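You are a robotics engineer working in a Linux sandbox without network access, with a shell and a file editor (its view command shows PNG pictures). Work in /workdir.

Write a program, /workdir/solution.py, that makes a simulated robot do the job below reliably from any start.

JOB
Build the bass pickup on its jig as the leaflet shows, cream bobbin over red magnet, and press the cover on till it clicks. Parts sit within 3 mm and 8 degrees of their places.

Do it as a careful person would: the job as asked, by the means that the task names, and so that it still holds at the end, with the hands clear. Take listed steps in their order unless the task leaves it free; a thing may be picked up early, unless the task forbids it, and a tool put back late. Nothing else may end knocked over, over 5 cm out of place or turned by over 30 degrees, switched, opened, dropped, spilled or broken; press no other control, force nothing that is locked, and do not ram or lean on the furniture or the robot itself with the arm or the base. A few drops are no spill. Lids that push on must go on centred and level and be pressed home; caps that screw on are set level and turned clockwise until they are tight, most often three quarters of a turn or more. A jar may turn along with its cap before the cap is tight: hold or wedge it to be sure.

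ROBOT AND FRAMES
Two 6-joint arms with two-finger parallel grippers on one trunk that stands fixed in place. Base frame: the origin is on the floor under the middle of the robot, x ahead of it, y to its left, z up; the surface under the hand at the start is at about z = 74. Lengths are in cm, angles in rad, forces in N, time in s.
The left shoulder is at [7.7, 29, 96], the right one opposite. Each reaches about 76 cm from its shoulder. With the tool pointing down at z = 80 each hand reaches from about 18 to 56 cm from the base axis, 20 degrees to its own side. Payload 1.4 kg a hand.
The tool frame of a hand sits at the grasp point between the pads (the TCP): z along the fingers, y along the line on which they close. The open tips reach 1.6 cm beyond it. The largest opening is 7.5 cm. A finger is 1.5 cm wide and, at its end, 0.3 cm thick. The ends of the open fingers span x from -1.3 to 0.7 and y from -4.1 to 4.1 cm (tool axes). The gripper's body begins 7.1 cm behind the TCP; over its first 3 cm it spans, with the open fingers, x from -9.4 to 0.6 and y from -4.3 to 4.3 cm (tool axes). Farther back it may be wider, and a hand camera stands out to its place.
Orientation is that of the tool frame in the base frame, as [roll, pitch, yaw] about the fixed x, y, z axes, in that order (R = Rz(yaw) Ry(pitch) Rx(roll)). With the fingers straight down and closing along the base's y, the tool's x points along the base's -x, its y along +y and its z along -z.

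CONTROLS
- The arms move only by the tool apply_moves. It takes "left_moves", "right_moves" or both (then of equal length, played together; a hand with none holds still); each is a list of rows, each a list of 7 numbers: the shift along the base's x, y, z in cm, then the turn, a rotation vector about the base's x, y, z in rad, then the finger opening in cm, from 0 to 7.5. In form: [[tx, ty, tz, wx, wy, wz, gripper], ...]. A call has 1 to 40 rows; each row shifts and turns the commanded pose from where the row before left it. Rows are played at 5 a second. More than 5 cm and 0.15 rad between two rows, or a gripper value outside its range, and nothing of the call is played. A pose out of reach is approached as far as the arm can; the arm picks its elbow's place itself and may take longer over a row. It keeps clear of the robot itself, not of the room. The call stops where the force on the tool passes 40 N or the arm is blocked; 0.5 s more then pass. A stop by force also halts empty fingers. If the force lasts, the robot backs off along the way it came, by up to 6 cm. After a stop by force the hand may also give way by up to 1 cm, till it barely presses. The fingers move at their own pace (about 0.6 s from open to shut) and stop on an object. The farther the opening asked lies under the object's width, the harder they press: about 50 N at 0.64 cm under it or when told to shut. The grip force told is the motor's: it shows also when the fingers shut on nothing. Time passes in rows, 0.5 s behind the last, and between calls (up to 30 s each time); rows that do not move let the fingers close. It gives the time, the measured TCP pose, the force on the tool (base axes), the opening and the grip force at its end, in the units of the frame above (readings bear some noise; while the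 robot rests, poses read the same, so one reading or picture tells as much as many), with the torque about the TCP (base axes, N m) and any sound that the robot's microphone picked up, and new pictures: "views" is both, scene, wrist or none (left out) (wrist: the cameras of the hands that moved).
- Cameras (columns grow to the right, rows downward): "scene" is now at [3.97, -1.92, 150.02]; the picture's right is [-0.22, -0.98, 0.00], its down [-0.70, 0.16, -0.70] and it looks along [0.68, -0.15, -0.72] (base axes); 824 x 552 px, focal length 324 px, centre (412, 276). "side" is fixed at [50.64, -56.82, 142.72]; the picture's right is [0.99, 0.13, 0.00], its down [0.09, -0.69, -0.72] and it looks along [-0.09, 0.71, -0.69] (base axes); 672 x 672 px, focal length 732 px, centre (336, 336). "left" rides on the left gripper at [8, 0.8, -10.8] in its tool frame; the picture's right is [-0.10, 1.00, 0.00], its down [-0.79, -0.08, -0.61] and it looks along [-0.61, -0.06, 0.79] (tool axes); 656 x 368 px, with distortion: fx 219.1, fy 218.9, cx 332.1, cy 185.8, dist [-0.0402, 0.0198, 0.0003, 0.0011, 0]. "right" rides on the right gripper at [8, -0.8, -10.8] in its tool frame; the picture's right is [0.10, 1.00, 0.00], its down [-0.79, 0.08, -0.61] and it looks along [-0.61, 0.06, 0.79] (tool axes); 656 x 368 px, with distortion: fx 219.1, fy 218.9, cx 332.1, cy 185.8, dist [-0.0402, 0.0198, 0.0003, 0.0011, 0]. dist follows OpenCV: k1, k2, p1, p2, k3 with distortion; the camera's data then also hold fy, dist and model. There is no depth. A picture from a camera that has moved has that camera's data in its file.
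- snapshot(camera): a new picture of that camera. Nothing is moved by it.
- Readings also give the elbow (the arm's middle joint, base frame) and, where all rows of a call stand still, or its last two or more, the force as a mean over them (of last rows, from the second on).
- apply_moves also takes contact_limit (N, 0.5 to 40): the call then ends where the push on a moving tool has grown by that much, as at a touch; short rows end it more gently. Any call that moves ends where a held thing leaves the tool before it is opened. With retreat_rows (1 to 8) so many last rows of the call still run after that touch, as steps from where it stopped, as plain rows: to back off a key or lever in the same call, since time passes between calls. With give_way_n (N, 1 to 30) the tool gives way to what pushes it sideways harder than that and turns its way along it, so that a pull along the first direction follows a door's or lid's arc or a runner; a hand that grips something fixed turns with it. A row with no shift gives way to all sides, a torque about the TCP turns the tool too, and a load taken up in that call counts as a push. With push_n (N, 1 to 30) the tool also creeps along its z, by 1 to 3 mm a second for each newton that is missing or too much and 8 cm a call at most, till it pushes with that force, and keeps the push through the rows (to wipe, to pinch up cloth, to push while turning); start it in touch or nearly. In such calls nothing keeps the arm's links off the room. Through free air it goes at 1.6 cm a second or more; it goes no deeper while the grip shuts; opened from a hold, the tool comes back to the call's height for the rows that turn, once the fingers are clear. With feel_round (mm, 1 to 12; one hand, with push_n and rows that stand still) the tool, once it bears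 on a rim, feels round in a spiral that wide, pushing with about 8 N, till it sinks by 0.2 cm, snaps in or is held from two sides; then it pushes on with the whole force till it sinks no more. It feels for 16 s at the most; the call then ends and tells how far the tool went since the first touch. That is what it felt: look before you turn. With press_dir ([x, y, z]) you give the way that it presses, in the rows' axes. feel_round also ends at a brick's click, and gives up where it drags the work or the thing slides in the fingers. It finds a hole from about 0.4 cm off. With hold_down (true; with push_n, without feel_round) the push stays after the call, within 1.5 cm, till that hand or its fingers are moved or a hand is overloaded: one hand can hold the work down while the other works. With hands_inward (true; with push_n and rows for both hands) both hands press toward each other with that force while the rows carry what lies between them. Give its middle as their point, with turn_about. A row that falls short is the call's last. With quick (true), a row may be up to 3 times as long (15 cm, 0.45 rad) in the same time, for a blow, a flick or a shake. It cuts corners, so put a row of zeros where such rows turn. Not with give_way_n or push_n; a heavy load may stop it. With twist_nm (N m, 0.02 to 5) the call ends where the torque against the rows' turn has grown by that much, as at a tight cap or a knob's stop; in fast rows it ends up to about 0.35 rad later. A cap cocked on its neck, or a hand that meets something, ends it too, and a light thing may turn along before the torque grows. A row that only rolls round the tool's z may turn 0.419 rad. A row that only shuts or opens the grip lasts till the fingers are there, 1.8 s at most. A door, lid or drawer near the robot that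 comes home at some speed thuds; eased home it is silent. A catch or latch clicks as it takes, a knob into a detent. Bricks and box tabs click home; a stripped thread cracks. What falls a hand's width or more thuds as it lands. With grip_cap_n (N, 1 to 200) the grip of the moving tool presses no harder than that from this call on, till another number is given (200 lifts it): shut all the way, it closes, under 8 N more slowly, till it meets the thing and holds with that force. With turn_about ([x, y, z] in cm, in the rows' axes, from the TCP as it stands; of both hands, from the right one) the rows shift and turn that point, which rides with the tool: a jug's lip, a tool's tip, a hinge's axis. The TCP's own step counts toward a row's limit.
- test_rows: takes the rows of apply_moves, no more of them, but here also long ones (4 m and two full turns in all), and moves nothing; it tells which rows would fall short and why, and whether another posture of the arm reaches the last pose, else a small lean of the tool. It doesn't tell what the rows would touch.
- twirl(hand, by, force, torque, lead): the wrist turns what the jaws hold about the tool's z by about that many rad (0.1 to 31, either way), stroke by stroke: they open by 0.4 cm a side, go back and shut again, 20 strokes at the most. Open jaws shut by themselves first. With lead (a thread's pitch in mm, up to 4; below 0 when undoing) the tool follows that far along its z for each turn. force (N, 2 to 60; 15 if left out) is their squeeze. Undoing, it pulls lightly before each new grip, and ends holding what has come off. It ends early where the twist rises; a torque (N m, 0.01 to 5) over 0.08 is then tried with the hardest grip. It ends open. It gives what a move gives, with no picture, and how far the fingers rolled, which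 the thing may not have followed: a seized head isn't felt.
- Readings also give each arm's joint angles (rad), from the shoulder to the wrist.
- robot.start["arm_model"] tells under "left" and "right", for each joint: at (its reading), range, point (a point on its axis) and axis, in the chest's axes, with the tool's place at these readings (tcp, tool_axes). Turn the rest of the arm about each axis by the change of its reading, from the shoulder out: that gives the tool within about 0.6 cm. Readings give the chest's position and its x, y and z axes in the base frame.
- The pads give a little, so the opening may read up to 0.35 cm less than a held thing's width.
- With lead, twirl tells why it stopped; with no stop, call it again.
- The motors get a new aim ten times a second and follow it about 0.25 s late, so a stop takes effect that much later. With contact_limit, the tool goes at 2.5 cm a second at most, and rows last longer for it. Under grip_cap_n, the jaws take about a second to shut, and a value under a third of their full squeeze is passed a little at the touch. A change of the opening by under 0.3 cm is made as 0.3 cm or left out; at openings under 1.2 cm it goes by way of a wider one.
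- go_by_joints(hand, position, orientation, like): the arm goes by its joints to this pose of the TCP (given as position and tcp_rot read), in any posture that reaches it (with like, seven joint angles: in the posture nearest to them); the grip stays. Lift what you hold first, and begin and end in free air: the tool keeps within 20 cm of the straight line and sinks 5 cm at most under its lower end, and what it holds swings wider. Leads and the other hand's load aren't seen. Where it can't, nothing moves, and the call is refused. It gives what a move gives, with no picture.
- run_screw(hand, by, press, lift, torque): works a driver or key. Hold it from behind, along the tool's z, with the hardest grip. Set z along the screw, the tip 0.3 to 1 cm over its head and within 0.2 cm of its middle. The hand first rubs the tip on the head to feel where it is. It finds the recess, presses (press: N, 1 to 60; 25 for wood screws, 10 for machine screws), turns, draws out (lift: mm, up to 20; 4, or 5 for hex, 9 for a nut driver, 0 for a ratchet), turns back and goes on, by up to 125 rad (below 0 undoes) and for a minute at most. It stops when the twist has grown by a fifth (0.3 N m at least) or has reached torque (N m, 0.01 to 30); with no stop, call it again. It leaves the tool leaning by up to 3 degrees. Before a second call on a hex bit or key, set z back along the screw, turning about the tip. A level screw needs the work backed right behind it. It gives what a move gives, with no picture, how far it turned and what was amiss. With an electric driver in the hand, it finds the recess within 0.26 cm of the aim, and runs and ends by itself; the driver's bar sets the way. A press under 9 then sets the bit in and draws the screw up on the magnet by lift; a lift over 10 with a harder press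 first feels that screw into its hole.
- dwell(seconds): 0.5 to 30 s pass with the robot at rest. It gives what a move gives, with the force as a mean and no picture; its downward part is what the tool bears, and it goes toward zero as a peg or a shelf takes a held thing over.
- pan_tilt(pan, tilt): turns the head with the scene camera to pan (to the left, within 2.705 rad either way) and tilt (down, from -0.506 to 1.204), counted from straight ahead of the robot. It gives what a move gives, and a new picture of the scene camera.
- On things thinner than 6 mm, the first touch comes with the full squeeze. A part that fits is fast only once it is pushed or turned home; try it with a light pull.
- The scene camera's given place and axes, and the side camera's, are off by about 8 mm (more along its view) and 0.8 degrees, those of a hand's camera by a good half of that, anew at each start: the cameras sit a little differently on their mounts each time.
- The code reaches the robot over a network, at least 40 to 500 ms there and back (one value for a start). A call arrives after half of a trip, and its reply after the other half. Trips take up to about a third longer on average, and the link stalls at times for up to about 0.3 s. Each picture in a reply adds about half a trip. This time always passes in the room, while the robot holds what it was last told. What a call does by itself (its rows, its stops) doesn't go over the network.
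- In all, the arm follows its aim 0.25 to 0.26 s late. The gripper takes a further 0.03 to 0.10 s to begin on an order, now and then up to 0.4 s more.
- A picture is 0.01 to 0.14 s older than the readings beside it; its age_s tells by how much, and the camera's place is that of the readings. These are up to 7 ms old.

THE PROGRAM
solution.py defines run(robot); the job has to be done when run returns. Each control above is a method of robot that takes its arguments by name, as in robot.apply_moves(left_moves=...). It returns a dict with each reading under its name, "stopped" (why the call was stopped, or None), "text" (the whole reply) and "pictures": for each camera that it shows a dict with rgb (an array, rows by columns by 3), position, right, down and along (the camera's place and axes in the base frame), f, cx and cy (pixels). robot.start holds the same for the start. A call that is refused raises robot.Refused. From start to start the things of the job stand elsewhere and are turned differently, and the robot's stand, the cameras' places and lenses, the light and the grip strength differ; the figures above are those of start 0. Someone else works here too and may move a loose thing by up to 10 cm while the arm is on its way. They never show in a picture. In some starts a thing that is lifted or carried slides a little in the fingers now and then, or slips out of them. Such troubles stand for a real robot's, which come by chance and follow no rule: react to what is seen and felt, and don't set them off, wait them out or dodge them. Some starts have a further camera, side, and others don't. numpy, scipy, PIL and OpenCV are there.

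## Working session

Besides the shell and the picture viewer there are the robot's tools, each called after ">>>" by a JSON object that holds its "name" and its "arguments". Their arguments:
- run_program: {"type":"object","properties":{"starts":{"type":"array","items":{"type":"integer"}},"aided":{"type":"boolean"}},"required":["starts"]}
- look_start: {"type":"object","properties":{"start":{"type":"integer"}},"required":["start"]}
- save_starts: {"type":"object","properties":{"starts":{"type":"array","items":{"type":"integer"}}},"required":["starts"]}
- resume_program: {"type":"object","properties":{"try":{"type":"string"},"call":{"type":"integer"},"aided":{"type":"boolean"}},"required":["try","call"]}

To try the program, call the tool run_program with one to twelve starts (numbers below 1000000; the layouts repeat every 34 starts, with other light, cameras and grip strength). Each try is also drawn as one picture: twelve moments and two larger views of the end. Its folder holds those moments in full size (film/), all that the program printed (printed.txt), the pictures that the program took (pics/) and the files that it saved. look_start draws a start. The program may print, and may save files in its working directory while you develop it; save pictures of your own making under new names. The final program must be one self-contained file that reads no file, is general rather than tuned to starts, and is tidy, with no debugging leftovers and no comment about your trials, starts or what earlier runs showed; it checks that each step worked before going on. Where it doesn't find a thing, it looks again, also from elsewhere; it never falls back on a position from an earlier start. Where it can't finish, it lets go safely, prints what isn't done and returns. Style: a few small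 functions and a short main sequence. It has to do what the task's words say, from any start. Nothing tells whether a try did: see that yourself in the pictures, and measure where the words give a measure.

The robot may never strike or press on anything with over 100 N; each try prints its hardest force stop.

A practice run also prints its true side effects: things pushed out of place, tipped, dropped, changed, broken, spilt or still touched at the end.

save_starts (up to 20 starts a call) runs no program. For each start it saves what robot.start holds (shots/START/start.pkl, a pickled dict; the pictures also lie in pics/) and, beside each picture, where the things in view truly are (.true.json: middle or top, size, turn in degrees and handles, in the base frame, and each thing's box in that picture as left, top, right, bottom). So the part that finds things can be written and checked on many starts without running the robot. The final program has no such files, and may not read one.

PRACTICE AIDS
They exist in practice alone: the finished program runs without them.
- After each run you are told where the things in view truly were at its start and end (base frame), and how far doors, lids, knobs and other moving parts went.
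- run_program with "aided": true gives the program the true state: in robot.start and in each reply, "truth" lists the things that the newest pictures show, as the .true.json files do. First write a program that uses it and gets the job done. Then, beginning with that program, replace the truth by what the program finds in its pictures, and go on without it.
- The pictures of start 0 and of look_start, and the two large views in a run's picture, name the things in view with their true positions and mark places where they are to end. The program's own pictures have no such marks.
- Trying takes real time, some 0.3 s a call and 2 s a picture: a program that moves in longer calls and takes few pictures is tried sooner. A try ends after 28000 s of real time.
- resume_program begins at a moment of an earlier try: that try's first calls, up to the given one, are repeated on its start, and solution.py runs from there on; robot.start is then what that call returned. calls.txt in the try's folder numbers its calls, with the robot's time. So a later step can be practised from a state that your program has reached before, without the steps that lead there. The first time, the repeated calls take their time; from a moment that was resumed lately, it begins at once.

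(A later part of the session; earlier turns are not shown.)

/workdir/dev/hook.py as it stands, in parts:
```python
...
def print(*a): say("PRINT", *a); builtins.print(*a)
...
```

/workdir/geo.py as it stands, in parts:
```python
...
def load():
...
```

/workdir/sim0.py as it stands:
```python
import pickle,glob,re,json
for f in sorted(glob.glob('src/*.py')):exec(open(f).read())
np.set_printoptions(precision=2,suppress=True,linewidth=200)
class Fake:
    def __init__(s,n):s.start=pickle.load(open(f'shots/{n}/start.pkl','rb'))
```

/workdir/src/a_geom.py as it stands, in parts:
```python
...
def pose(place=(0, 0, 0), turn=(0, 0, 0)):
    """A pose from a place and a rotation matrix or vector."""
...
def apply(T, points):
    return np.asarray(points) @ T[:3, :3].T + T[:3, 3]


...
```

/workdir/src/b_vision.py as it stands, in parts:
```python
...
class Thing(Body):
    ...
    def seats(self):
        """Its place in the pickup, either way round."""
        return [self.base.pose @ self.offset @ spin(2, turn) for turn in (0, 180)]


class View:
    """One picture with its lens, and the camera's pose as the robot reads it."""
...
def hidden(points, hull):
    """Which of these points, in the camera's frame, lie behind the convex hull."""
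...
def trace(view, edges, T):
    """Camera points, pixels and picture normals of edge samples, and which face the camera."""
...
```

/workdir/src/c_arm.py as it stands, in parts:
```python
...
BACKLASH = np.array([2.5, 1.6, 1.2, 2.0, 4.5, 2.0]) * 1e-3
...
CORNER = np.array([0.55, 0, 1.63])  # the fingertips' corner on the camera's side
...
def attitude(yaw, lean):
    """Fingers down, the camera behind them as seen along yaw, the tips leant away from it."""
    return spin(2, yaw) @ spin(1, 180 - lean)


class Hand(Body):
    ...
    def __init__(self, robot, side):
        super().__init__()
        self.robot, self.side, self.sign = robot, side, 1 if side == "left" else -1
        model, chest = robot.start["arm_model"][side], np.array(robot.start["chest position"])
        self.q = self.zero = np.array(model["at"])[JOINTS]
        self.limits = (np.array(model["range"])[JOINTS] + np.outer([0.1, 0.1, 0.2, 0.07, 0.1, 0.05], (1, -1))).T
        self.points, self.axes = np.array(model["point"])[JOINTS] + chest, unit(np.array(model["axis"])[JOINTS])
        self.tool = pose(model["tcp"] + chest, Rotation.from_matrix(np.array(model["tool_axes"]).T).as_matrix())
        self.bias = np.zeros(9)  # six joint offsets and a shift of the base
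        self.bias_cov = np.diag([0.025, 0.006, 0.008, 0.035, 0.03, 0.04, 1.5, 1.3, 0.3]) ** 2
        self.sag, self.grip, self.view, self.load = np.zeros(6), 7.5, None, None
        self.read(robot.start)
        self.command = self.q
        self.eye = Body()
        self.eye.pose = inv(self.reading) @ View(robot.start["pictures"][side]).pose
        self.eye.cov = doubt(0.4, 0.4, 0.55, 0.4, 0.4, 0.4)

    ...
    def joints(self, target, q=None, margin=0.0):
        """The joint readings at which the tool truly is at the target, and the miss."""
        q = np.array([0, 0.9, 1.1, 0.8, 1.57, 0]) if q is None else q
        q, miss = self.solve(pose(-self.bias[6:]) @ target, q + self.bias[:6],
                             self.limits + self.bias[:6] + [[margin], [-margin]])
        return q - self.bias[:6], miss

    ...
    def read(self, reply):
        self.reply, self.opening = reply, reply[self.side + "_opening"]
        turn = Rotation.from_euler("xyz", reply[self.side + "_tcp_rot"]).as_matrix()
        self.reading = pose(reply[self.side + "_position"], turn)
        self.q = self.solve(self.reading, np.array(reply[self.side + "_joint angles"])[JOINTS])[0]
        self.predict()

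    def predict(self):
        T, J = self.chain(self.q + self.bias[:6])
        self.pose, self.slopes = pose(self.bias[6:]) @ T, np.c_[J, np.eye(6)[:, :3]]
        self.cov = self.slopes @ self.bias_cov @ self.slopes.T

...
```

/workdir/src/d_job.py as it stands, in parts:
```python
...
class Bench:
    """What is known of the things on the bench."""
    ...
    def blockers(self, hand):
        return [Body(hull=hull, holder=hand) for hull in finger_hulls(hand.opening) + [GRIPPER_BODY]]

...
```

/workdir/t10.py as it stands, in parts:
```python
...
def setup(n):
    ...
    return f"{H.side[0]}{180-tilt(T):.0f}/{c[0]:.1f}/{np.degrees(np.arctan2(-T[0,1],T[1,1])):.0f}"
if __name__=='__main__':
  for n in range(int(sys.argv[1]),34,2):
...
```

>>> {"name": "run_program", "arguments": {"starts": [8,18,5], "aided": true}}

```text
start 8: the program crashed; ended at 188 s after 60 calls; force stops 0; side effects: none; picture: runs/011_start8/film.png
truly, at the start (base frame, cm): brass base plate middle [44.0, 14.2, 76.0], turned -90.0 degrees; red bar magnet middle [50.9, 14.2, 75.2], turned -90.0 degrees; cream bobbin middle [39.4, 1.7, 74.6], turned -83.0 degrees; blue bar magnet middle [55.1, 14.2, 75.2], turned -90.0 degrees; black bobbin middle [44.2, -8.2, 74.6], turned -96.0 degrees; pole piece middle [48.6, -14.1, 75.5], turned -90.0 degrees; pole piece middle [48.6, -17.9, 75.5], turned -90.0 degrees; pole piece middle [52.2, -14.1, 75.5], turned -90.0 degrees; pole piece middle [52.2, -17.9, 75.5], turned -90.0 degrees; pole piece middle [55.8, -14.1, 75.5], turned -90.0 degrees; pole piece middle [55.8, -17.9, 75.5], turned -90.0 degrees; pole piece middle [59.4, -14.1, 75.5], turned -90.0 degrees; pole piece middle [59.4, -17.9, 75.5], turned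 -90.0 degrees; bass pickup cover middle [61.1, 15.3, 75.0], turned -69.0 degrees; thumb nut middle [42.1, 27.9, 89.7], turned -90.0 degrees; rectifier valve middle [42.1, 32.0, 82.6], turned -90.0 degrees
truly, at the end (base frame, cm): brass base plate middle [53.5, -0.9, 76.8], turned -90.0 degrees; red bar magnet middle [38.1, -11.3, 74.3], turned 90.0 degrees; cream bobbin middle [39.4, 1.7, 74.6], turned -83.0 degrees; blue bar magnet middle [55.1, 14.2, 75.2], turned -90.0 degrees; black bobbin middle [44.2, -8.2, 74.6], turned -96.0 degrees; pole piece middle [48.6, -14.1, 75.5], turned -90.0 degrees; pole piece middle [48.6, -17.9, 75.5], turned -90.0 degrees; pole piece middle [52.2, -14.1, 75.5], turned -90.0 degrees; pole piece middle [52.2, -17.9, 75.5], turned -90.0 degrees; pole piece middle [55.8, -14.1, 75.5], turned -90.0 degrees; pole piece middle [55.8, -17.9, 75.5], turned -90.0 degrees; pole piece middle [59.4, -14.1, 75.5], turned -90.0 degrees; pole piece middle [59.4, -17.9, 75.5], turned -90.0 degrees; bass pickup cover middle [61.1, 15.3, 75.0], turned -69.0 degrees; thumb nut middle [42.1, 27.9, 89.7], turned -90.0 degrees; valve cage middle [42.1, 38.0, 86.0], turned -90.0 degrees
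red it does not stay put
Traceback (most recent call last):
  File "solution.py", line 981, in run
    try: _run(Spy(robot))
         ~~~~^^^^^^^^^^^^
  File "solution.py", line 922, in run
    bench.park(*bench.hands)
    ~~~~~~~~~~^^^^^^^^^^^^^^
  File "solution.py", line 615, in park
    self.travel(hand, rest)
    ~~~~~~~~~~~^^^^^^^^^^^^
  File "solution.py", line 608, in travel
    hand.play(max(ways, key=lambda way: way[0])[1] + hand.sag, **options)
    ~~~~~~~~~^^^^^^^^^^^^^^^^^^^^^^^^^^^^^^^^^^^^^^^^^^^^^^^^^^^^^^^^^^^^
  File "solution.py", line 518, in play
    raise Mishap(self.reply["stopped"] or "out of reach")
<run_path>.Mishap: out of reach

start 18: the program ran to its end; ended at 303 s after 100 calls; force stops 0; side effects: none; picture: runs/011_start18/film.png
truly, at the start (base frame, cm): brass base plate middle [44.0, 14.2, 76.0], turned -90.0 degrees; red bar magnet middle [50.2, 14.3, 75.2], turned -93.0 degrees; cream bobbin middle [38.4, 2.0, 74.6], turned -58.0 degrees; blue bar magnet middle [56.8, 15.8, 74.3], turned -90.0 degrees; black bobbin middle [41.0, -8.3, 74.6], turned -89.0 degrees; pole piece middle [48.6, -14.1, 75.5], turned -90.0 degrees; pole piece middle [48.6, -17.9, 75.5], turned -99.0 degrees; pole piece middle [52.2, -14.1, 75.5], turned -90.0 degrees; pole piece middle [52.2, -17.9, 75.5], turned -90.0 degrees; pole piece middle [55.8, -14.1, 75.5], turned -90.0 degrees; pole piece middle [55.8, -17.9, 75.5], turned -90.0 degrees; pole piece middle [59.4, -14.1, 75.5], turned -90.0 degrees; pole piece middle [59.4, -17.9, 75.5], turned -90.0 degrees; bass pickup cover middle [63.2, 12.6, 75.0], turned -76.0 degrees; thumb nut middle [42.1, 27.9, 89.7], turned -90.0 degrees; flannel middle [35.5, -53.4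, 76.0], its own corners [[31.9, -41.4, 74.2], [35.3, -52.5, 74.1], [46.6, -61.9, 75.8], [30.9, -51.9, 74.2]], 24% lying open
truly, at the end (base frame, cm): brass base plate middle [32.3, -4.8, 74.8], turned -90.0 degrees; red bar magnet middle [50.2, 14.3, 75.2], turned -93.0 degrees; cream bobbin middle [39.0, 2.5, 74.6], turned -60.0 degrees; blue bar magnet middle [56.8, 15.8, 74.3], turned -90.0 degrees; black bobbin middle [41.0, -8.3, 74.6], turned -89.0 degrees; pole piece middle [48.6, -14.1, 75.5], turned -90.0 degrees; pole piece middle [48.6, -17.9, 75.5], turned -99.0 degrees; pole piece middle [52.2, -14.1, 75.5], turned -90.0 degrees; pole piece middle [52.2, -17.9, 75.5], turned -90.0 degrees; pole piece middle [55.8, -14.1, 75.5], turned -90.0 degrees; pole piece middle [55.8, -17.9, 75.5], turned -90.0 degrees; pole piece middle [59.4, -14.1, 75.5], turned -90.0 degrees; pole piece middle [59.4, -17.9, 75.5], turned -90.0 degrees; bass pickup cover middle [63.2, 12.6, 75.0], turned -76.0 degrees; thumb nut middle [42.1, 27.9, 89.7], turned -90.0 degrees; valve cage middle [42.1, 38.0, 86.0], turned -90.0 degrees
truly, parts that move: amplifier tone knob turns from -135 (shut) to 135 (open) degrees: -135 at the start, -135 to -135 on the way, -135 at the end
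plate no grasp reaches it

start 5: the program ran to its end; ended at 87 s after 27 calls; force stops 0; side effects: none; picture: runs/011_start5/film.png
truly, at the start (base frame, cm): brass base plate middle [44.0, 14.2, 76.0], turned -90.0 degrees; red bar magnet middle [50.9, 14.2, 75.2], turned -90.0 degrees; cream bobbin middle [41.0, 0.1, 74.6], turned -99.0 degrees; blue bar magnet middle [55.3, 14.5, 75.2], turned -88.0 degrees; black bobbin middle [40.8, -10.3, 74.6], turned -88.0 degrees; pole piece middle [48.6, -14.1, 75.5], turned -90.0 degrees; pole piece middle [48.6, -17.9, 75.5], turned -90.0 degrees; pole piece middle [52.2, -14.1, 75.5], turned -90.0 degrees; pole piece middle [52.2, -17.9, 75.5], turned -90.0 degrees; pole piece middle [55.8, -14.1, 75.5], turned -90.0 degrees; pole piece middle [55.8, -17.9, 75.5], turned -96.0 degrees; pole piece middle [59.4, -14.1, 75.5], turned -90.0 degrees; pole piece middle [59.4, -17.9, 75.5], turned -90.0 degrees; bass pickup cover middle [61.9, 7.3, 75.0], turned -74.0 degrees; thumb nut middle [42.1, 27.9, 89.7], turned -90.0 degrees; rectifier valve middle [42.1, 32.0, 82.6], turned -90.0 degrees
truly, at the end (base frame, cm): brass base plate middle [53.5, -1.0, 76.8], turned -90.0 degrees; red bar magnet middle [50.9, 14.2, 75.2], turned -90.0 degrees; cream bobbin middle [41.0, 0.1, 74.6], turned -99.0 degrees; blue bar magnet middle [55.3, 14.5, 75.2], turned -87.0 degrees; black bobbin middle [40.8, -10.3, 74.6], turned -88.0 degrees; pole piece middle [48.6, -14.1, 75.5], turned -90.0 degrees; pole piece middle [48.6, -17.9, 75.5], turned -90.0 degrees; pole piece middle [52.2, -14.1, 75.5], turned -90.0 degrees; pole piece middle [52.2, -17.9, 75.5], turned -90.0 degrees; pole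 piece middle [55.8, -14.1, 75.5], turned -90.0 degrees; pole piece middle [55.8, -17.9, 75.5], turned -96.0 degrees; pole piece middle [59.4, -14.1, 75.5], turned -90.0 degrees; pole piece middle [59.4, -17.9, 75.5], turned -90.0 degrees; bass pickup cover middle [61.9, 7.3, 75.0], turned -74.0 degrees; thumb nut middle [42.1, 27.9, 89.7], turned -90.0 degrees; valve cage middle [42.1, 38.0, 86.0], turned -90.0 degrees
truly, parts that move: amplifier tone knob turns from -135 (shut) to 135 (open) degrees: -135 at the start, -135 to -135 on the way, -135 at the end
red it does not stay put
```

```bash
cd /workdir; cut -c1-190 runs/011_start8/trace.txt | head -70; echo; cut -c1-190 runs/011_start18/trace.txt | head -42
```

```text
[5 15s]   look l jig 0.88/168 jig 0.88/168 dh 0.34 d[ 0.  0.  0.  0.  0. -0.] at[54.  -0.6 75. ] 90 0
[8 24s]   look r jig 0.86/161 jig 0.86/161 dh 0.59 d[-0.  0.  0. -0. -0. -0.] at[54.  -0.6 75. ] 90 0
[8 24s]   look r tray 0.82/83 jig 0.86/161 dh 0.00 d[ 0.3  -0.4  -0.   -0.    0.    0.01] at[ 54.5  -15.6   74.57] 0 0
[8 24s] plan plate right tilt 30 yaw 90 at [ 0.    0.   -0.43]
[9 28s]   look r plate 0.60/112 jig 0.00/0 dh 0.07 d[ 0.01 -0.32  0.41  0.43  0.22  0.16] at[44.01 14.88 75.74] 90 0
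[9 28s] plan plate right tilt 30 yaw 90 at [ 0.    0.   -0.43]
[10 31s]   look r plate 0.56/112 jig 0.59/15 dh 0.28 d[ 0.03 -0.24 -0.17  0.3   0.5  -0.22] at[44.03 14.63 75.57] 90 1
[13 37s]   look r plate* 0.55/106 jig 0.77/17 dh 0.26 d[-0.01  0.01 -0.04 -0.24  0.24  0.18] 
[13 37s] pick plate open 4.9 corner [ 0.03 -0.01 -0.49]
[14 40s]   look r plate* 0.56/106 jig 0.82/116 dh 0.25 d[ 0.01  0.   -0.01  0.12  0.07 -0.03] OFF[ 0.04  0.06  2.04 -0.84  0.35 -0.69] F[4.2, 1.3, -2.0]
[15 43s]   look r plate* 0.57/106 jig 0.83/121 dh 0.11 d[-0.01  0.    0.01  0.02 -0.03 -0.04] OFF[-0.2  -0.16  1.14 -0.34  0.25  0.05] F[0.3, 0.2, 0.6]
[16 47s]   look r plate* 0.56/107 jig 0.74/140 dh 0.08 d[ 0.01  0.   -0.01 -0.04  0.08 -0.01] OFF[-0.01 -0.05  0.36  0.4   0.15  0.09] F[-3.2, -0.8, 0.6]
[16 47s] insert plate True
[19 51s]   look r plate 0.67/112 jig 0.85/166 dh 0.17 d[-0.   -0.15 -0.32  0.32  0.08  0.03] OFF[-0.01 -0.2   0.05  0.72  0.23  0.12] F[0.5, 0.4, -1.3]
[19 51s] is_seated plate True
[19 51s]   look r plate 0.67/112 jig 0.85/166 dh 0.00 d[ 0.   -0.01  0.01 -0.01 -0.04  0.01] OFF[-0.01 -0.21  0.05  0.71  0.19  0.13] F[0.5, 0.4, -1.3]
[19 51s] is_seated plate True
[19 51s] install plate True
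[19 51s] plan red left tilt 25 yaw 90 at [-1.2   0.   -0.12]
[21 62s]   look l rest 0.34/72 jig 0.87/31 dh 0.18 d[-0.39  0.22  0.    0.   -0.    2.7 ] at[53.61 14.62 74.15] 90 0
[21 62s]   look l red 0.64/49 jig 0.87/31 dh 0.00 d[ 0.04 -0.36  0.23  1.74 -0.81  0.06] at[51.44 15.04 74.83] 90 2
[21 62s] plan red left tilt 32 yaw 90 at [ 1.2   0.   -0.12]
[22 66s]   look l red 0.59/49 jig 0.75/25 dh 0.24 d[-0.05 -0.06  0.09 -1.03 -1.32  0.11] at[51.39 14.98 74.92] 90 2
[25 72s]   look l red* 0.57/36 jig 0.11/1 dh 0.06 d[-0.03 -0.02 -0.05 -0.15 -0.73 -0.28] 
[25 72s] pick red open 1.08 corner [ 1.22  0.01 -0.27]
[26 79s]   look l red* 0.78/36 jig 0.74/134 dh 0.43 d[ 0.    0.   -0.02  0.07  0.16  0.16] OFF[-0.07  0.57  3.97  0.78 -0.57  0.8 ] F[0.5, 0.7, 0.8]
[27 82s]   look l red* 0.54/36 jig 0.20/147 dh 0.00 d[ 0.01 -0.   -0.   -0.03  0.03  0.02] OFF[-0.54  0.41 -0.11  1.09  1.62 -0.23] F[1.9, -0.9, -1.6]
[27 82s]   look l red* 0.55/41 jig 0.19/147 dh 0.00 d[ 0.    0.   -0.01 -0.01  0.04  0.05] OFF[-0.54  0.41 -0.11  1.13  1.59 -0.27] F[1.9, -0.9, -1.6]
[28 88s]   look l red* 0.55/36 jig 0.80/135 dh 0.16 d[-0.04 -0.   -0.02 -0.1  -0.98 -0.16] OFF[ 0.05 -0.14  0.63 -1.56 -0.84  0.2 ] F[-1.2, 0.6, -0.5]
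[30 94s]   look l red* 0.55/36 jig 0.78/141 dh 0.21 d[0.02 0.01 0.01 0.09 0.63 0.18] OFF[ 0.45 -0.41  0.02 -0.45 -0.85 -0.23] F[0.9, -1.1, 3.8]
[32 101s]   look l red* 0.46/37 jig 0.76/144 dh 0.33 d[ 0.01 -0.    0.   -0.06  0.38 -0.05] OFF[ 0.08 -0.15  0.42 -0.81 -0.32  0.01] F[-1.5, 0.5, -0.5]
[34 108s]   look l red* 0.73/30 jig 0.13/146 dh 0.00 d[ 0.01  0.    0.    0.03 -0.15  0.06] OFF[-0.23  0.34 -0.57  0.61  0.82 -0.11] F[-0.3, 0.8, 1.0]
[36 115s]   look l red* 0.63/36 jig 0.80/134 dh 0.19 d[-0.01 -0.   -0.01  0.05 -0.42  0.14] OFF[ 0.24 -0.27  0.9  -1.66 -1.28 -0.75] F[-5.3, 2.0, 1.0]
[38 122s]   look l red* 0.58/36 jig 0.28/140 dh 0.00 d[-0.12  0.03 -0.44  0.1  -1.81  0.07] OFF[-0.5   0.2   0.36 -1.78  1.08 -0.09] F[-2.1, 1.4, 2.9]
[40 129s]   look l red* 0.48/37 jig 0.75/138 dh 0.55 d[ 0.02  0.01  0.01 -0.05 -1.7  -0.09] OFF[ 0.55 -0.33  0.49 -2.95 -1.68  0.42] F[-0.1, 0.7, 7.9]
[42 135s]   look l red* 0.54/36 jig 0.79/133 dh 0.31 d[-0.02 -0.   -0.    0.01 -0.26 -0.  ] OFF[ 0.41 -0.34  0.51 -2.86 -2.38 -0.29] F[-0.5, -0.5, 7.0]
[44 142s]   look l red* 0.59/36 jig 0.84/126 dh 0.07 d[ 0.11 -0.02  0.1  -0.02  2.59 -0.04] OFF[ 1.38 -0.77  0.57 -0.29 -5.36  0.38] F[-0.4, 0.0, 6.6]
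[46 149s]   look l red* 0.49/37 jig 0.80/140 dh 0.10 d[-0.07  0.02 -0.03 -0.11 -1.4  -0.31] OFF[ 0.5  -0.34  0.38 -2.95 -1.95  0.64] F[-3.2, 1.8, 10.2]
[48 156s]   look l red* 0.53/37 jig 0.82/131 dh 0.33 d[-0.06 -0.   -0.04  0.05 -1.6   0.1 ] OFF[-0.26 -0.29  0.52 -2.98 -0.58 -0.09] F[-1.3, 0.9, 10.8]
[50 163s]   look l red* 0.56/36 jig 0.83/126 dh 0.16 d[-0.02  0.   -0.02  0.06 -0.6   0.14] OFF[-0.26 -0.37  0.56 -2.92 -1.35 -0.21] F[-0.4, -0.6, 13.4]
[51 165s] insert red False
[56 176s] put_aside red None
[56 176s] plan red left tilt 28 yaw -89 at [ 0.    0.   -0.12]
[57 178s]   look l rest 0.00/0 jig 0.73/24 dh 0.37 d[0. 0. 0. 0. 0. 0.] at[53.61 14.62 74.15] 90 0
[57 178s]   look l red 0.54/49 jig 0.74/23 dh 0.02 d[-0.04 -0.68 -0.76 -0.62 -4.28 -0.17] at[ 38.38 -11.09  74.21] -90 4
[57 178s] plan red left tilt 31 yaw -90 at [ 0.    0.   -0.12]
[58 180s]   look l rest 0.00/0 jig 0.76/27 dh 0.12 d[0. 0. 0. 0. 0. 0.] at[53.61 14.62 74.15] 90 0
[58 180s]   look l red 0.56/43 jig 0.76/27 dh 0.02 d[ 0.09  0.17 -0.16 -1.31 -1.53 -0.33] at[ 38.47 -11.31  74.04] -90 2
[58 180s] plan red left tilt 31 yaw -90 at [ 0.    0.   -0.12]
[59 182s]   look l rest 0.00/0 jig 0.77/28 dh 0.11 d[0. 0. 0. 0. 0. 0.] at[53.61 14.62 74.15] 90 0
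[59 182s]   look l red 0.56/43 jig 0.77/28 dh 0.01 d[ 0.    0.12 -0.08 -1.7  -1.59 -0.33] at[ 38.48 -11.4   73.96] -90 2
[59 182s] pick MISHAP it does not stay put
[59 182s] PRINT red it does not stay put
[59 182s] install red False
[60 188s] Traceback (most recent call last):
  File "solution.py", line 981, in run
    try: _run(Spy(robot))
         ~~~~^^^^^^^^^^^^
  File "solution.py", line 922, in run
    bench.park(*bench.hands)
    ~~~~~~~~~~^^^^^^^^^^^^^^
  File "solution.py", line 615, in park
    self.travel(hand, rest)
    ~~~~~~~~~~~^^^^^^^^^^^^
  File "solution.py", line 608, in travel
    hand.play(max(ways, key=lambda way: way[0])[1] + hand.sag, **options)
    ~~~~~~~~~^^^^^^^^^^^^^^^^^^^^^^^^^^^^^^^^^^^^^^^^^^^^^^^^^^^^^^^^^^^^
  File "solution.py", line 518, in play
    raise Mishap(self.reply["stopped"] or "out of reach")
<run_path>.Mishap: out of reach

[5 15s]   look l jig 0.87/161 jig 0.87/161 dh 2.09 d[-0. -0.  0. -0. -0.  0.] at[52.4 -0.4 75. ] 90 0
[8 24s]   look r jig 0.83/159 jig 0.83/159 dh 1.21 d[ 0. -0.  0.  0.  0.  0.] at[52.4 -0.4 75. ] 90 0
[8 24s]   look r tray 0.79/79 jig 0.83/159 dh 0.05 d[ 0.11 -0.19 -0.    0.    0.    0.01] at[ 52.91 -15.39  74.57] 0 0
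[8 24s] plan plate right tilt 30 yaw 90 at [ 0.    0.   -0.43]
[9 28s]   look r plate 0.51/112 jig 0.00/0 dh 0.06 d[ 0.01 -0.35  0.31  0.35  0.26  0.05] at[42.61 15.05 75.63] 90 0
[9 28s] plan plate right tilt 30 yaw 90 at [ 0.    0.   -0.43]
[10 31s]   look r plate 0.45/112 jig 0.86/12 dh 0.10 d[ 0.23 -0.26 -0.09  0.16  0.21 -0.2 ] at[42.84 14.79 75.55] 90 1
[14 41s]   look r plate* 0.48/104 jig 0.88/14 dh 0.20 d[ 0.1   0.   -0.31  0.09 -0.72  0.19] 
[14 41s] pick plate open 4.9 corner [ 0.18  0.   -0.74]
[15 43s]   look r plate* 0.47/104 jig 0.77/118 dh 0.14 d[-0.    0.    0.    0.2  -0.03  0.06] OFF[-0.47 -0.31  1.6  -1.51  1.73 -0.57] F[-0.7, 0.4, -3.1]
[16 47s]   look r plate* 0.45/104 jig 0.76/120 dh 0.14 d[-0.01 -0.    0.02 -0.02 -0.02 -0.05] OFF[-0.29 -0.04  1.12 -0.39  0.39  0.37] F[-0.2, -0.5, -0.6]
[17 50s]   look r plate* 0.46/104 jig 0.73/128 dh 0.08 d[-0.01 -0.    0.01  0.04 -0.06 -0.03] OFF[0.08 0.02 0.92 0.42 0.1  0.09] F[-4.7, -1.6, 2.4]
[19 57s]   look r plate* 0.50/105 jig 0.74/124 dh 0.04 d[ 0.01  0.01 -0.03  0.   -0.04 -0.03] OFF[ 0.24  0.07  0.93  0.45 -0.44 -0.06] F[0.6, 0.4, 3.0]
[21 64s]   look r plate* 0.47/104 jig 0.73/131 dh 0.01 d[-0.01 -0.    0.01 -0.02 -0.28 -0.01] OFF[ 0.11  0.09  0.93  0.52 -0.21 -0.22] F[-2.5, -0.7, 2.6]
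[23 71s]   look r plate* 0.47/104 jig 0.74/127 dh 0.02 d[-0.01  0.    0.01  0.01 -0.14  0.04] OFF[-0.02  0.09  0.92  0.55 -0.26  0.21] F[-1.8, -0.6, 3.1]
[25 78s]   look r plate* 0.48/104 jig 0.73/127 dh 0.03 d[-0.01 -0.    0.01  0.1  -0.26 -0.06] OFF[ 0.04  0.04  0.92  0.52 -0.11  0.12] F[-1.1, -0.2, 2.4]
[27 85s]   look r plate* 0.50/104 jig 0.74/126 dh 0.01 d[-0.   -0.   -0.   -0.05 -0.02  0.01] OFF[-0.    0.    0.92  0.57 -0.    0.15] F[-1.5, 0.1, 4.0]
[29 92s]   look r plate* 0.50/104 jig 0.74/130 dh 0.02 d[ 0.    0.   -0.    0.03 -0.03  0.  ] OFF[ 0.11  0.07  0.93  0.57  0.03 -0.14] F[-3.0, -1.9, 1.8]
[31 100s]   look r plate* 0.50/104 jig 0.74/130 dh 0.03 d[ 0.   -0.   -0.01 -0.01 -0.17  0.07] OFF[ 0.13  0.08  0.93  0.56 -0.2   0.08] F[-3.2, -1.1, 3.7]
[33 107s]   look r plate* 0.49/104 jig 0.73/130 dh 0.07 d[-0.   -0.   -0.    0.   -0.13 -0.02] OFF[ 0.06  0.31  0.93  0.57 -0.47  0.05] F[2.9, 1.5, 4.1]
[35 114s]   look r plate* 0.48/104 jig 0.73/125 dh 0.05 d[-0.01  0.    0.01  0.02  0.07 -0.03] OFF[-0.04 -0.04  0.92  0.6  -0.18 -0.07] F[1.5, 0.6, 5.0]
[37 121s]   look r plate* 0.48/104 jig 0.73/131 dh 0.05 d[ 0.01 -0.   -0.02 -0.07  0.01  0.07] OFF[0.16 0.26 0.93 0.54 0.23 0.19] F[2.0, 0.6, 5.2]
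[39 128s]   look r plate* 0.46/104 jig 0.72/126 dh 0.00 d[-0.01  0.    0.01  0.05 -0.03 -0.03] OFF[ 0.01 -0.05  0.93  0.61 -0.28 -0.07] F[2.8, 1.5, 4.4]
[40 130s] insert plate False
[45 141s] put_aside plate None
[45 141s] plan plate right tilt 31 yaw 90 at [ 0.    0.   -0.43]
[46 142s]   look r plate 0.39/112 jig 0.82/107 dh 0.12 d[-0.22  0.57 -0.39 -0.22  0.19  0.31] at[31.84 -3.61 74.28] 90 0
[46 142s] plan plate right tilt 25 yaw 90 at [ 0.    0.   -0.43]
[47 146s]   look r plate 0.45/112 jig 0.81/98 dh 0.08 d[-0.01  0.01 -0.02  0.03 -0.12  0.  ] at[31.83 -3.6  74.26] 90 0
[54 164s]   look r plate* 0.40/110 jig 0.81/97 dh 0.18 d[ 0.01  0.01  0.    0.11  0.09 -0.16] 
[54 164s] pick plate open 4.9 corner [ 0.07 -0.01 -0.21]
[55 168s]   look r plate* 0.48/109 jig 0.78/113 dh 0.16 d[-0.    0.    0.01 -0.1   0.09  0.07] OFF[-0.37  0.2   2.66 -1.2  -0.3   0.37] F[-4.2, -1.1, -0.9]
[56 171s]   look r plate* 0.48/110 jig 0.74/134 dh 0.04 d[ 0.12 -0.   -0.01 -0.08  3.09  0.11] OFF[-0.75 -0.19  0.5  -3.86  0.84  0.4 ] F[-2.1, 0.5, 0.9]
[57 175s]   look r plate* 0.51/110 jig 0.72/134 dh 0.10 d[ 0.03 -0.01 -0.04 -0.06 -0.95  0.01] OFF[-0.81 -0.05  0.09  0.89  1.49  0.52] F[-0.6, -0.2, 4.6]
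[59 182s]   look r plate* 0.49/109 jig 0.73/134 dh 0.07 d[-0.    0.   -0.01  0.07 -0.73  0.09] OFF[-0.27 -0.27  0.92  0.55  0.68 -0.65] F[-0.2, -0.3, 7.7]
[61 189s]   look r plate* 0.50/108 jig 0.72/141 dh 0.05 d[ 0.01  0.01 -0.03  0.22 -0.7  -0.06] OFF[-0.   -0.26  0.08  0.28  0.11 -0.28] F[-4.2, -1.6, 1.8]
[63 196s]   look r plate* 0.50/108 jig 0.70/143 dh 0.06 d[-0.01 -0.    0.01  0.04 -0.59 -0.05] OFF[-0.1  -0.08  0.94  0.58  0.41 -0.08] F[-5.6, -1.6, 3.3]
[65 203s]   look r plate* 0.50/109 jig 0.78/123 dh 0.04 d[-0.   -0.    0.    0.06 -0.31 -0.02] OFF[-0.35  0.13  0.94  0.61  0.36  0.03] F[-2.8, -0.7, 4.7]
[67 210s]   look r plate* 0.49/108 jig 0.73/133 dh 0.07 d[ 0.01  0.    0.   -0.14 -0.53  0.13] OFF[-0.43 -0.06  0.94  0.39  1.03 -0.14] F[-1.2, -0.3, 4.0]
[69 216s]   look r plate* 0.52/110 jig 0.74/133 dh 0.05 d[ 0.01  0.   -0.01  0.02 -0.54 -0.  ] OFF[-0.19 -0.14  0.94  0.19  0.27 -0.53] F[0.2, -0.5, 6.8]
[71 223s]   look r plate* 0.51/108 jig 0.75/141 dh 0.11 d[-0.   -0.   -0.    0.2   0.14 -0.08] OFF[ 0.02 -0.04  0.95  0.06 -0.17  0.27] F[3.2, 1.1, 1.7]
[73 230s]   look r plate* 0.52/108 jig 0.74/132 dh 0.04 d[ 0.   -0.   -0.02 -0.11  3.62  0.07] OFF[-0.68 -0.56  0.58 -4.48  1.89 -0.07] F[-1.5, 0.1, 1.5]
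```

```bash
cd /workdir; cat > ov.py <<'E'
# ov.py zoom crop cols run:start call... : overlay of logged looks (negative call: no overlay)
import sys,os
exec(open('sim0.py').read())
from PIL import Image
def fits(d):
    L=[];f=open(d+'/fits.pkl','rb')
    try:
        while 1:L.append(pickle.load(f))
    except EOFError:pass
    for s in L:s['dir']=d
    return L
def pic(s,side=None,k=None):
    p=sorted(glob.glob(f"{s['dir']}/pics/*_{side or s['side']}.png"))[k or s['pic']]
    j=json.load(open(p[:-3]+'json'));j['rgb']=np.array(Image.open(p).convert('RGB'));return View(j)
B0=Fake(0)
def rebuild(s,when='after'):
    b=Bench(B0);x=s[when];H=b.hands[s['side']=='right']
    H.bias=x['bias'];H.q=x['q'];H.bias_cov=x.get('bias_cov',H.bias_cov*0+np.diag(np.r_[BACKLASH,.03,.03,.03])**2);H.predict()
    H.eye.pose,H.eye.cov=x['eye'];H.opening=x['opening'];H.view=pic(s)
    for t,(n,k,p,c,h,st) in zip(b.things,x['things']):t.pose,t.cov,t.seated=p,c,st;t.holder=h and b.hands[h=='right']
    return b,H,b.things[s['thing']]
def draw(b,H,th,z=1,crop=None,gain=1):
    v=H.view;im=cv2.resize(np.clip(v.image*gain,0,255).astype(np.uint8)[...,::-1],None,fx=z,fy=z,interpolation=cv2.INTER_CUBIC)
    cam=lambda t:inv(H.eye.pose)@(np.eye(4) if t.holder is H else inv(H.pose))@t.pose
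    bl=b.blockers(H)+[t for t in b.things if t.holder in(None,H)]
    for t in th:
        P,uv,_,ok=trace(v,t.edges,cam(t))[:4]
        for x in bl:
            if x is not t:ok[ok]=~hidden(P[ok],apply(cam(x),x.hull))
        for u in uv[ok]:cv2.circle(im,tuple(np.round(((u+.5)*z-.5)*16).astype(int)),12,(0,255,0) if t is not th[-1] else (255,0,255),-1,cv2.LINE_AA,4)
    if crop:x0,y0,x1,y1=[int(c*z) for c in crop];im=im[y0:y1,x0:x1]
    return im.copy()
def sheet(ims,cols,out='m0.png'):
    while len(ims)%cols:ims.append(0*ims[0])
    cv2.imwrite(out,np.vstack([np.hstack(ims[i:i+cols]) for i in range(0,len(ims),cols)]))
if __name__=='__main__':
    z=float(sys.argv[1]);crop=None if sys.argv[2]=='-' else list(map(int,sys.argv[2].split(',')));ims=[]
    for a in sys.argv[4:]:
        if not a.lstrip('-').isdigit():d='runs/'+a.replace(':','_start');L=fits(d);continue
        s=[x for x in L if x['call']==abs(int(a))][-1];b,H,t=rebuild(s)
        im=draw(b,H,[b.jig]+[x for x in b.things if x.seated]+[t] if int(a)>0 else [],z,crop);cv2.putText(im,a,(3,14),0,.5,(0,255,0),1);ims.append(im)
    sheet(ims,int(sys.argv[3]))
E
cat > t14.py <<'E'
exec(open('ov.py').read().split("if __name__")[0])
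for s in fits('runs/011_start8'):
    if s['side']=='left':print(s['call'],np.degrees(s['after']['q']).round(1),(s['after']['bias'][:6]*1e3).round(0),s['after']['bias'][6:])
E
python3 t14.py | uniq | head -30; tail -3 runs/011_start8/calls.txt; python3 ov.py 5 250,60,410,230 2 011:8 16 19 011:18 27 61
```

```text
5 [30.2 47.4 58.7 60.4 94.6 19.4] [-10.  -1.  -1. -35.  17.  42.] [-0.83 -0.11 -0.02]
21 [ 23.2  67.5  40.2  84.9 111.6 111.9] [  1.  -2.  -1. -36.  18.  54.] [-0.55  0.41 -0.05]
21 [ 23.2  67.5  40.2  84.9 111.6 111.9] [  2.  -2.  -1. -37.  18.  54.] [-0.57  0.43 -0.05]
22 [ 23.1  68.4  47.2  80.1 118.2 113.5] [  6.  -1.  -6. -35.  16.  57.] [-0.54  0.46 -0.19]
25 [ 22.9  65.6  48.1  80.5 117.9 113.7] [  5.  -1.  -6. -35.  17.  57.] [-0.54  0.46 -0.19]
26 [ 29.9  76.1  19.9  69.3  64.4 -59. ] [ 14.   2. -12. -25.  31.  70.] [-0.48  0.93 -0.23]
27 [ 30.   82.7  15.6  69.4  63.3 -59.7] [ 14.   2. -12. -25.  31.  70.] [-0.48  0.93 -0.23]
28 [ 29.9  75.6  28.8  60.4  63.4 -59.2] [ 17.   3. -12. -30.  28.  69.] [-0.56  1.03 -0.2 ]
30 [ 30.   82.3  16.7  66.5  63.6 -59.5] [ 17.  -0.  -7. -36.  30.  69.] [-0.49  1.   -0.19]
32 [ 29.6  78.1  24.2  62.9  62.9 -59.7] [ 17.  -2.   1. -35.  24.  71.] [-0.61  1.09 -0.15]
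34 [ 29.6  82.6  17.   67.5  63.6 -60. ] [ 17.  -2.   1. -35.  24.  71.] [-0.61  1.09 -0.15]
36 [ 29.7  77.4  24.3  62.8  62.9 -60.2] [ 17.  -1.   2. -39.  25.  69.] [-0.7   1.13 -0.21]
38 [ 29.9  82.6  15.6  68.8  63.5 -59.2] [ 17.  -1.   2. -39.  25.  69.] [-0.7   1.13 -0.21]
40 [ 30.4  83.3  14.5  67.5  65.3 -58.8] [ 17.  -8.   8. -47.  29.  68.] [-0.48  0.99 -0.2 ]
42 [ 30.8  80.3  20.6  63.7  66.2 -59.1] [ 18. -10.  15. -46.  24.  71.] [-0.58  1.12 -0.14]
44 [ 31.1  79.6  21.9  60.6  67.9 -58.8] [ 18. -11.  15. -47.  25.  69.] [-0.57  1.11 -0.15]
46 [ 30.4  78.6  24.3  61.3  65.  -58.6] [ 16. -11.  15. -47.  25.  70.] [-0.58  1.11 -0.15]
48 [ 30.7  81.3  18.8  66.9  65.5 -59.3] [ 19. -14.  16. -52.  24.  70.] [-0.54  1.08 -0.12]
50 [ 31.1  79.5  22.1  64.7  66.6 -59. ] [ 19. -12.  16. -51.  23.  69.] [-0.52  1.06 -0.12]
57 [ 48.5  63.7  57.6  45.6  71.9 -40.2] [  4.  -8.  -1. -26.  23.  55.] [-0.78  0.41 -0.47]
57 [ 48.5  63.7  57.6  45.6  71.9 -40.2] [  4.  -8.  -2. -24.  23.  55.] [-0.78  0.36 -0.49]
58 [ 48.6  58.7  68.8  33.2  73.  -41.2] [  2.  -7.  -5. -21.  22.  54.] [-0.76  0.35 -0.49]
58 [ 48.6  58.7  68.8  33.2  73.  -41.2] [  1.  -7.  -6. -20.  21.  53.] [-0.74  0.34 -0.5 ]
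59 [ 48.1  59.   66.4  34.9  71.6 -41.4] [  3.  -8.  -7. -21.  23.  53.] [-0.75  0.33 -0.5 ]
59 [ 48.1  59.   66.4  34.9  71.6 -41.4] [  3.  -7.  -7. -22.  23.  53.] [-0.75  0.33 -0.5 ]
58 180.1 s apply_moves
59 182.2 s apply_moves
60 187.6 s apply_moves
```

View /workdir/m0.png

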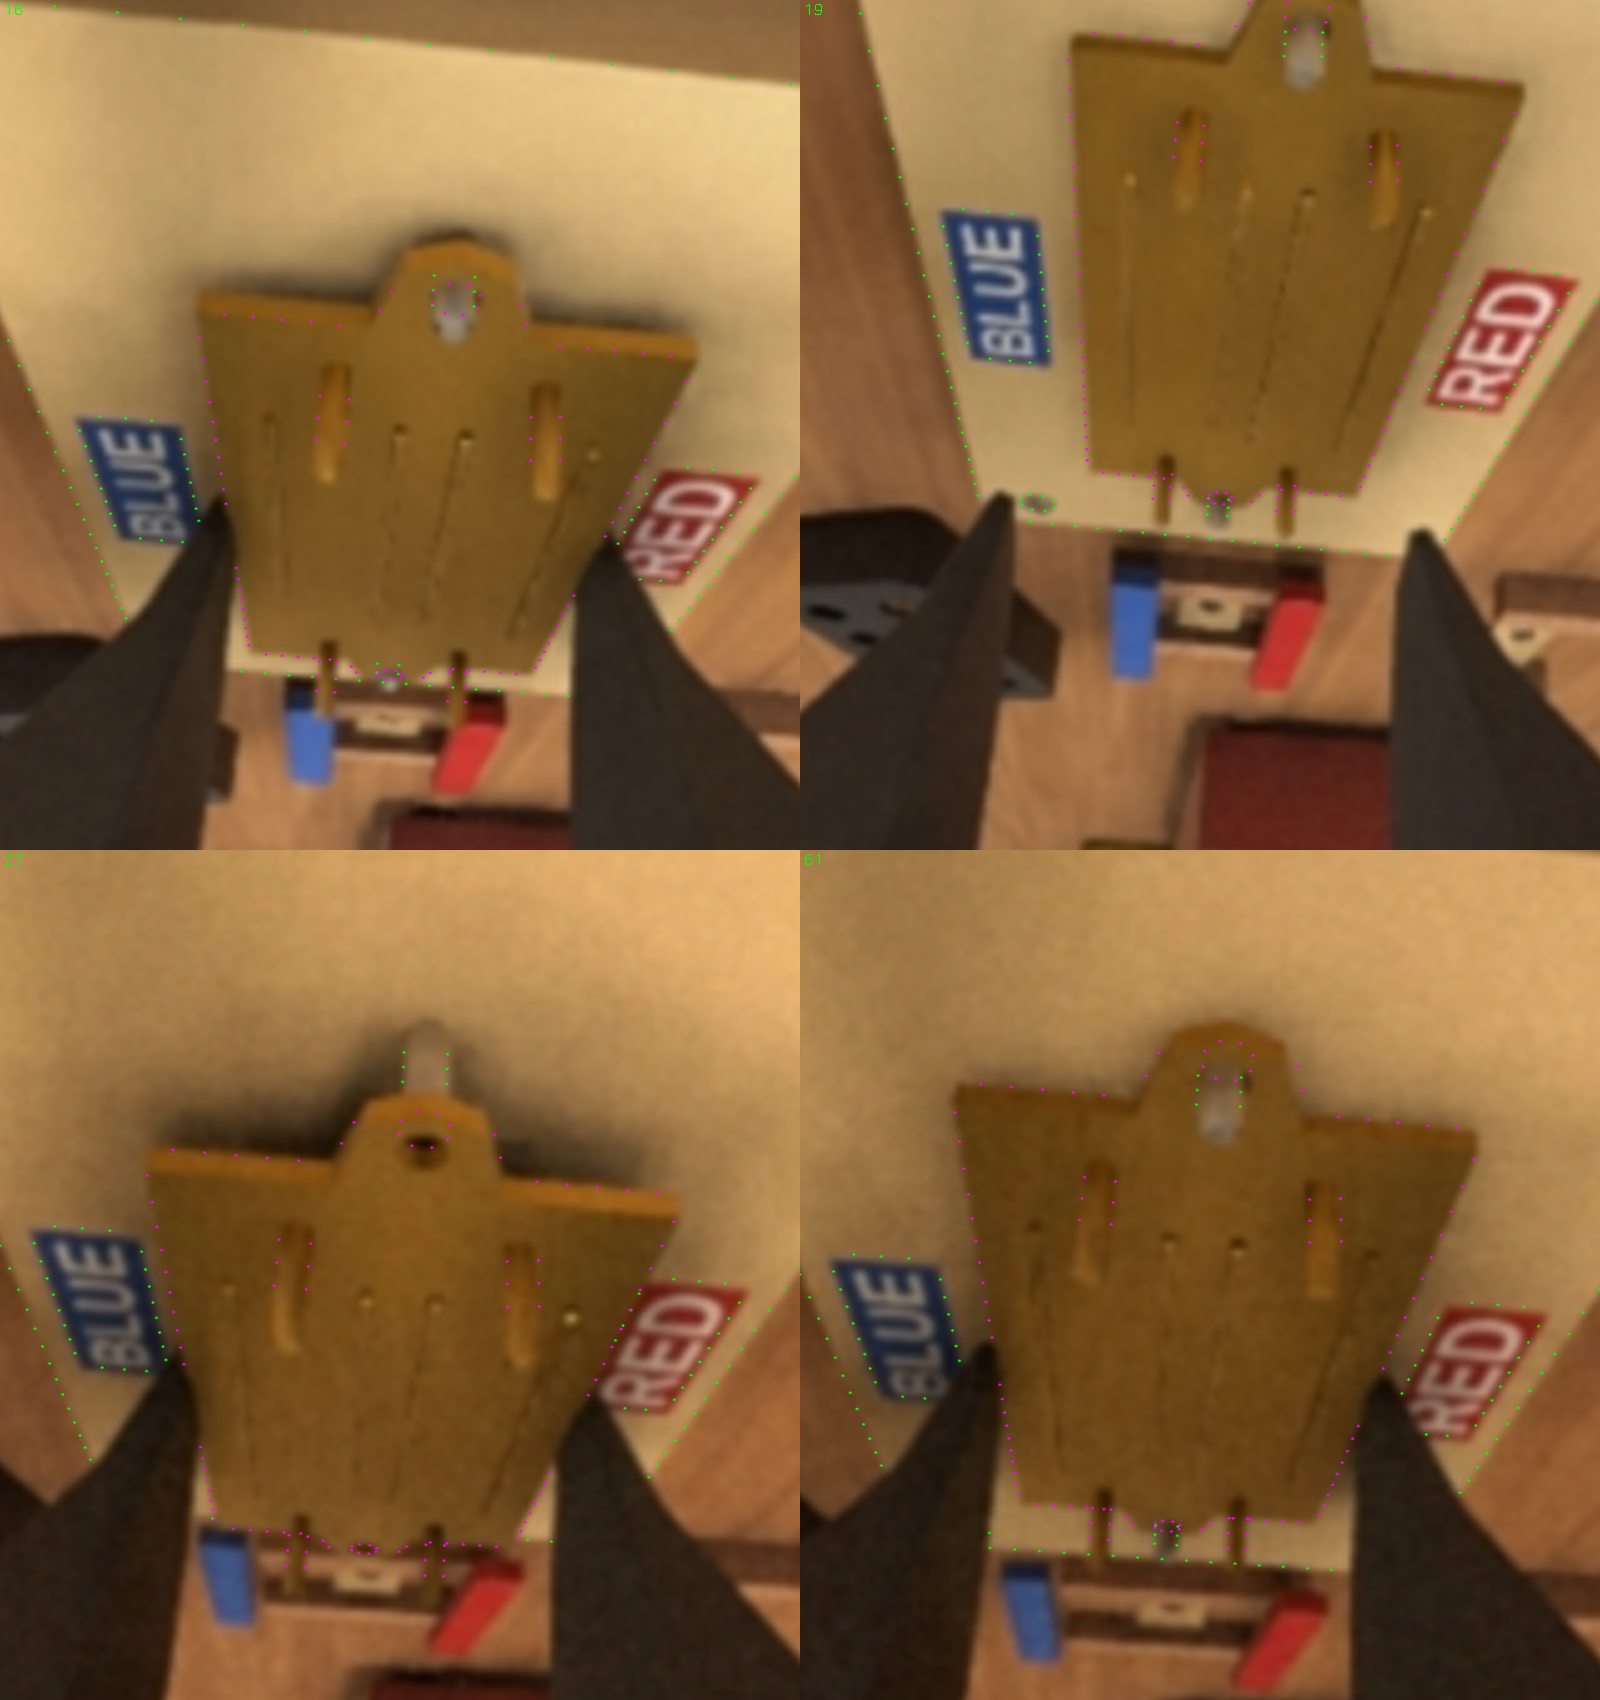

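```bash
cd /workdir; cat > t15.py <<'E'
exec(open('t10.py').read().split("if __name__")[0])
b=setup(8)
for p in b.parts:p.pose=p.seats()[0]
for p in b.parts[1:3]+[b.parts[-1]]:
  for H in b.hands:
    for yaw in(-90,90):
      for along in(-1.5,0,1.5):
        s=''
        for lean in range(0,50,5):
            T=pose(p.pose[:3,3]+(0,along*H.sign,p.size[2]/2-.4))@attitude(yaw,lean)@pose(-CORNER)
            q,m=H.joints(T);s+=f' {lean}:{np.degrees(q[2]):.0f}/{np.degrees(q[3]):.0f}' if m<.03 else ''
        if s:print(p.name,H.side,yaw,along,s)
H=b.hands[1]
for p in(b.poles[0],b.poles[3],b.poles[7]):
  for yaw in(10,25,40):
    print(p.pose[:2,3],yaw,[(lean,*np.degrees(H.joints(pose(p.pose[:3,3]+(0,0,.35))@attitude(yaw,lean)@pose(-CORNER))[0][2:4]).round().astype(int).tolist()) for lean in(15,20,25,30,35,40)])
E
python3 t15.py
```

```text
red left -90 -1.5  25:23/65 30:40/53 35:50/45 40:57/38 45:63/31
red left -90 0  25:35/59 30:46/51 35:54/44 40:60/37 45:66/31
red left -90 1.5  20:28/66 25:42/56 30:51/49 35:57/43 40:63/37 45:68/32
red right 90 -1.5  20:15/72 25:38/58 30:48/50 35:55/43 40:61/37 45:66/31
red right 90 0  20:32/64 25:44/55 30:52/49 35:59/43 40:64/37 45:69/32
red right 90 1.5  15:25/70 20:40/60 25:49/53 30:56/48 35:62/42 40:66/37 45:71/32
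blue left -90 -1.5  35:30/56 40:42/46 45:50/39
blue left -90 0  30:19/65 35:38/53 40:47/45 45:54/38
blue left -90 1.5  30:32/59 35:43/51 40:50/44 45:56/38
blue right 90 -1.5  30:25/62 35:40/52 40:48/45 45:55/38
blue right 90 0  30:35/58 35:45/50 40:52/44 45:57/38
blue right 90 1.5  25:29/64 30:41/56 35:48/49 40:55/44 45:60/38
cover left -90 -1.5  30:24/63 35:40/52 40:49/44 45:56/37
cover left -90 0  30:34/58 35:45/50 40:53/43 45:59/37
cover left -90 1.5  25:27/65 30:41/56 35:50/49 40:56/43 45:62/37
cover right 90 -1.5  25:15/71 30:37/57 35:47/50 40:54/43 45:60/37
cover right 90 0  25:31/64 30:43/55 35:51/49 40:57/43 45:62/37
cover right 90 1.5  20:23/71 25:39/60 30:48/54 35:54/48 40:60/42 45:65/37
[54.6   1.92] 10 [(15, 13, 68), (20, 13, 64), (25, 33, 52), (30, 52, 37), (35, 64, 26), (40, 73, 16)]
[54.6   1.92] 25 [(15, 13, 67), (20, 14, 63), (25, 39, 47), (30, 56, 33), (35, 68, 21), (40, 77, 10)]
[54.6   1.92] 40 [(15, 13, 67), (20, 14, 63), (25, 39, 47), (30, 56, 33), (35, 68, 21), (40, 78, 10)]
[54.6  -3.92] 10 [(15, 14, 70), (20, 44, 51), (25, 59, 39), (30, 70, 28), (35, 79, 18), (40, 87, 8)]
[54.6  -3.92] 25 [(15, 14, 70), (20, 45, 49), (25, 61, 36), (30, 72, 25), (35, 81, 15), (40, 89, 4)]
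[54.6  -3.92] 40 [(15, 14, 70), (20, 45, 50), (25, 60, 37), (30, 71, 26), (35, 80, 16), (40, 89, 6)]
[52.4  -3.92] 10 [(15, 41, 57), (20, 57, 45), (25, 69, 34), (30, 78, 24), (35, 86, 14), (40, 94, 5)]
[52.4  -3.92] 25 [(15, 42, 56), (20, 58, 43), (25, 70, 32), (30, 80, 21), (35, 89, 11), (40, 96, 1)]
[52.4  -3.92] 40 [(15, 42, 56), (20, 58, 43), (25, 70, 32), (30, 79, 22), (35, 88, 12), (40, 95, 2)]
```

```bash
cd /workdir; cut -c1-150 runs/011_start5/trace.txt | tail -17; python3 ov.py 5 270,60,390,210 3 011:8 21 22 26 30 32 59
```

```text
[22 62s] is_seated plate True
[22 62s]   look r plate 0.67/112 jig 0.87/153 dh 0.01 d[ 0.    0.01 -0.01  0.03  0.04  0.01] OFF[ 0.04 -0.04  0.05 -0.22  0.1   0.12] F[2.0, 0.6, -1.2
[22 62s] is_seated plate True
[22 62s] install plate True
[22 62s] plan red left tilt 20 yaw 90 at [ 0.    0.   -0.12]
[24 74s]   look l rest 0.25/68 jig 0.09/33 dh 0.00 d[0. 0. 0. 0. 0. 0.] at[55.4  13.8  74.15] 93 0
[24 74s]   look l red 0.61/49 jig 0.05/32 dh 0.57 d[-0.03 -0.62  0.61 -0.72 -1.61 -0.72] at[53.57 15.58 75.21] 89 2
[24 74s] plan red left tilt 24 yaw 89 at [ 0.    0.   -0.12]
[25 77s]   look l rest 0.32/66 jig 0.07/20 dh 0.00 d[0. 0. 0. 0. 0. 0.] at[55.4  13.8  74.15] 93 0
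[25 77s]   look l red 0.69/69 jig 0.04/15 dh 0.26 d[-0.06  0.38 -0.35  3.12 -9.5  -0.47] at[52.51 15.37 74.86] 90 10
[25 77s] plan red left tilt 25 yaw 89 at [ 0.    0.   -0.12]
[26 81s]   look l rest 0.13/66 jig 0.06/6 dh 0.00 d[0. 0. 0. 0. 0. 0.] at[55.4  13.8  74.15] 93 0
[26 81s]   look l red 0.38/69 jig 0.03/5 dh 0.11 d[-0.14 -0.3  -0.05 -6.89  3.03  1.53] at[47.37 14.07 74.81] 92 8
[26 81s] pick MISHAP it does not stay put
[26 81s] PRINT red it does not stay put
[26 81s] install red False
[27 87s] END cpu 12 pics {'left': 4, 'right': 8, 'scene': 1}
```

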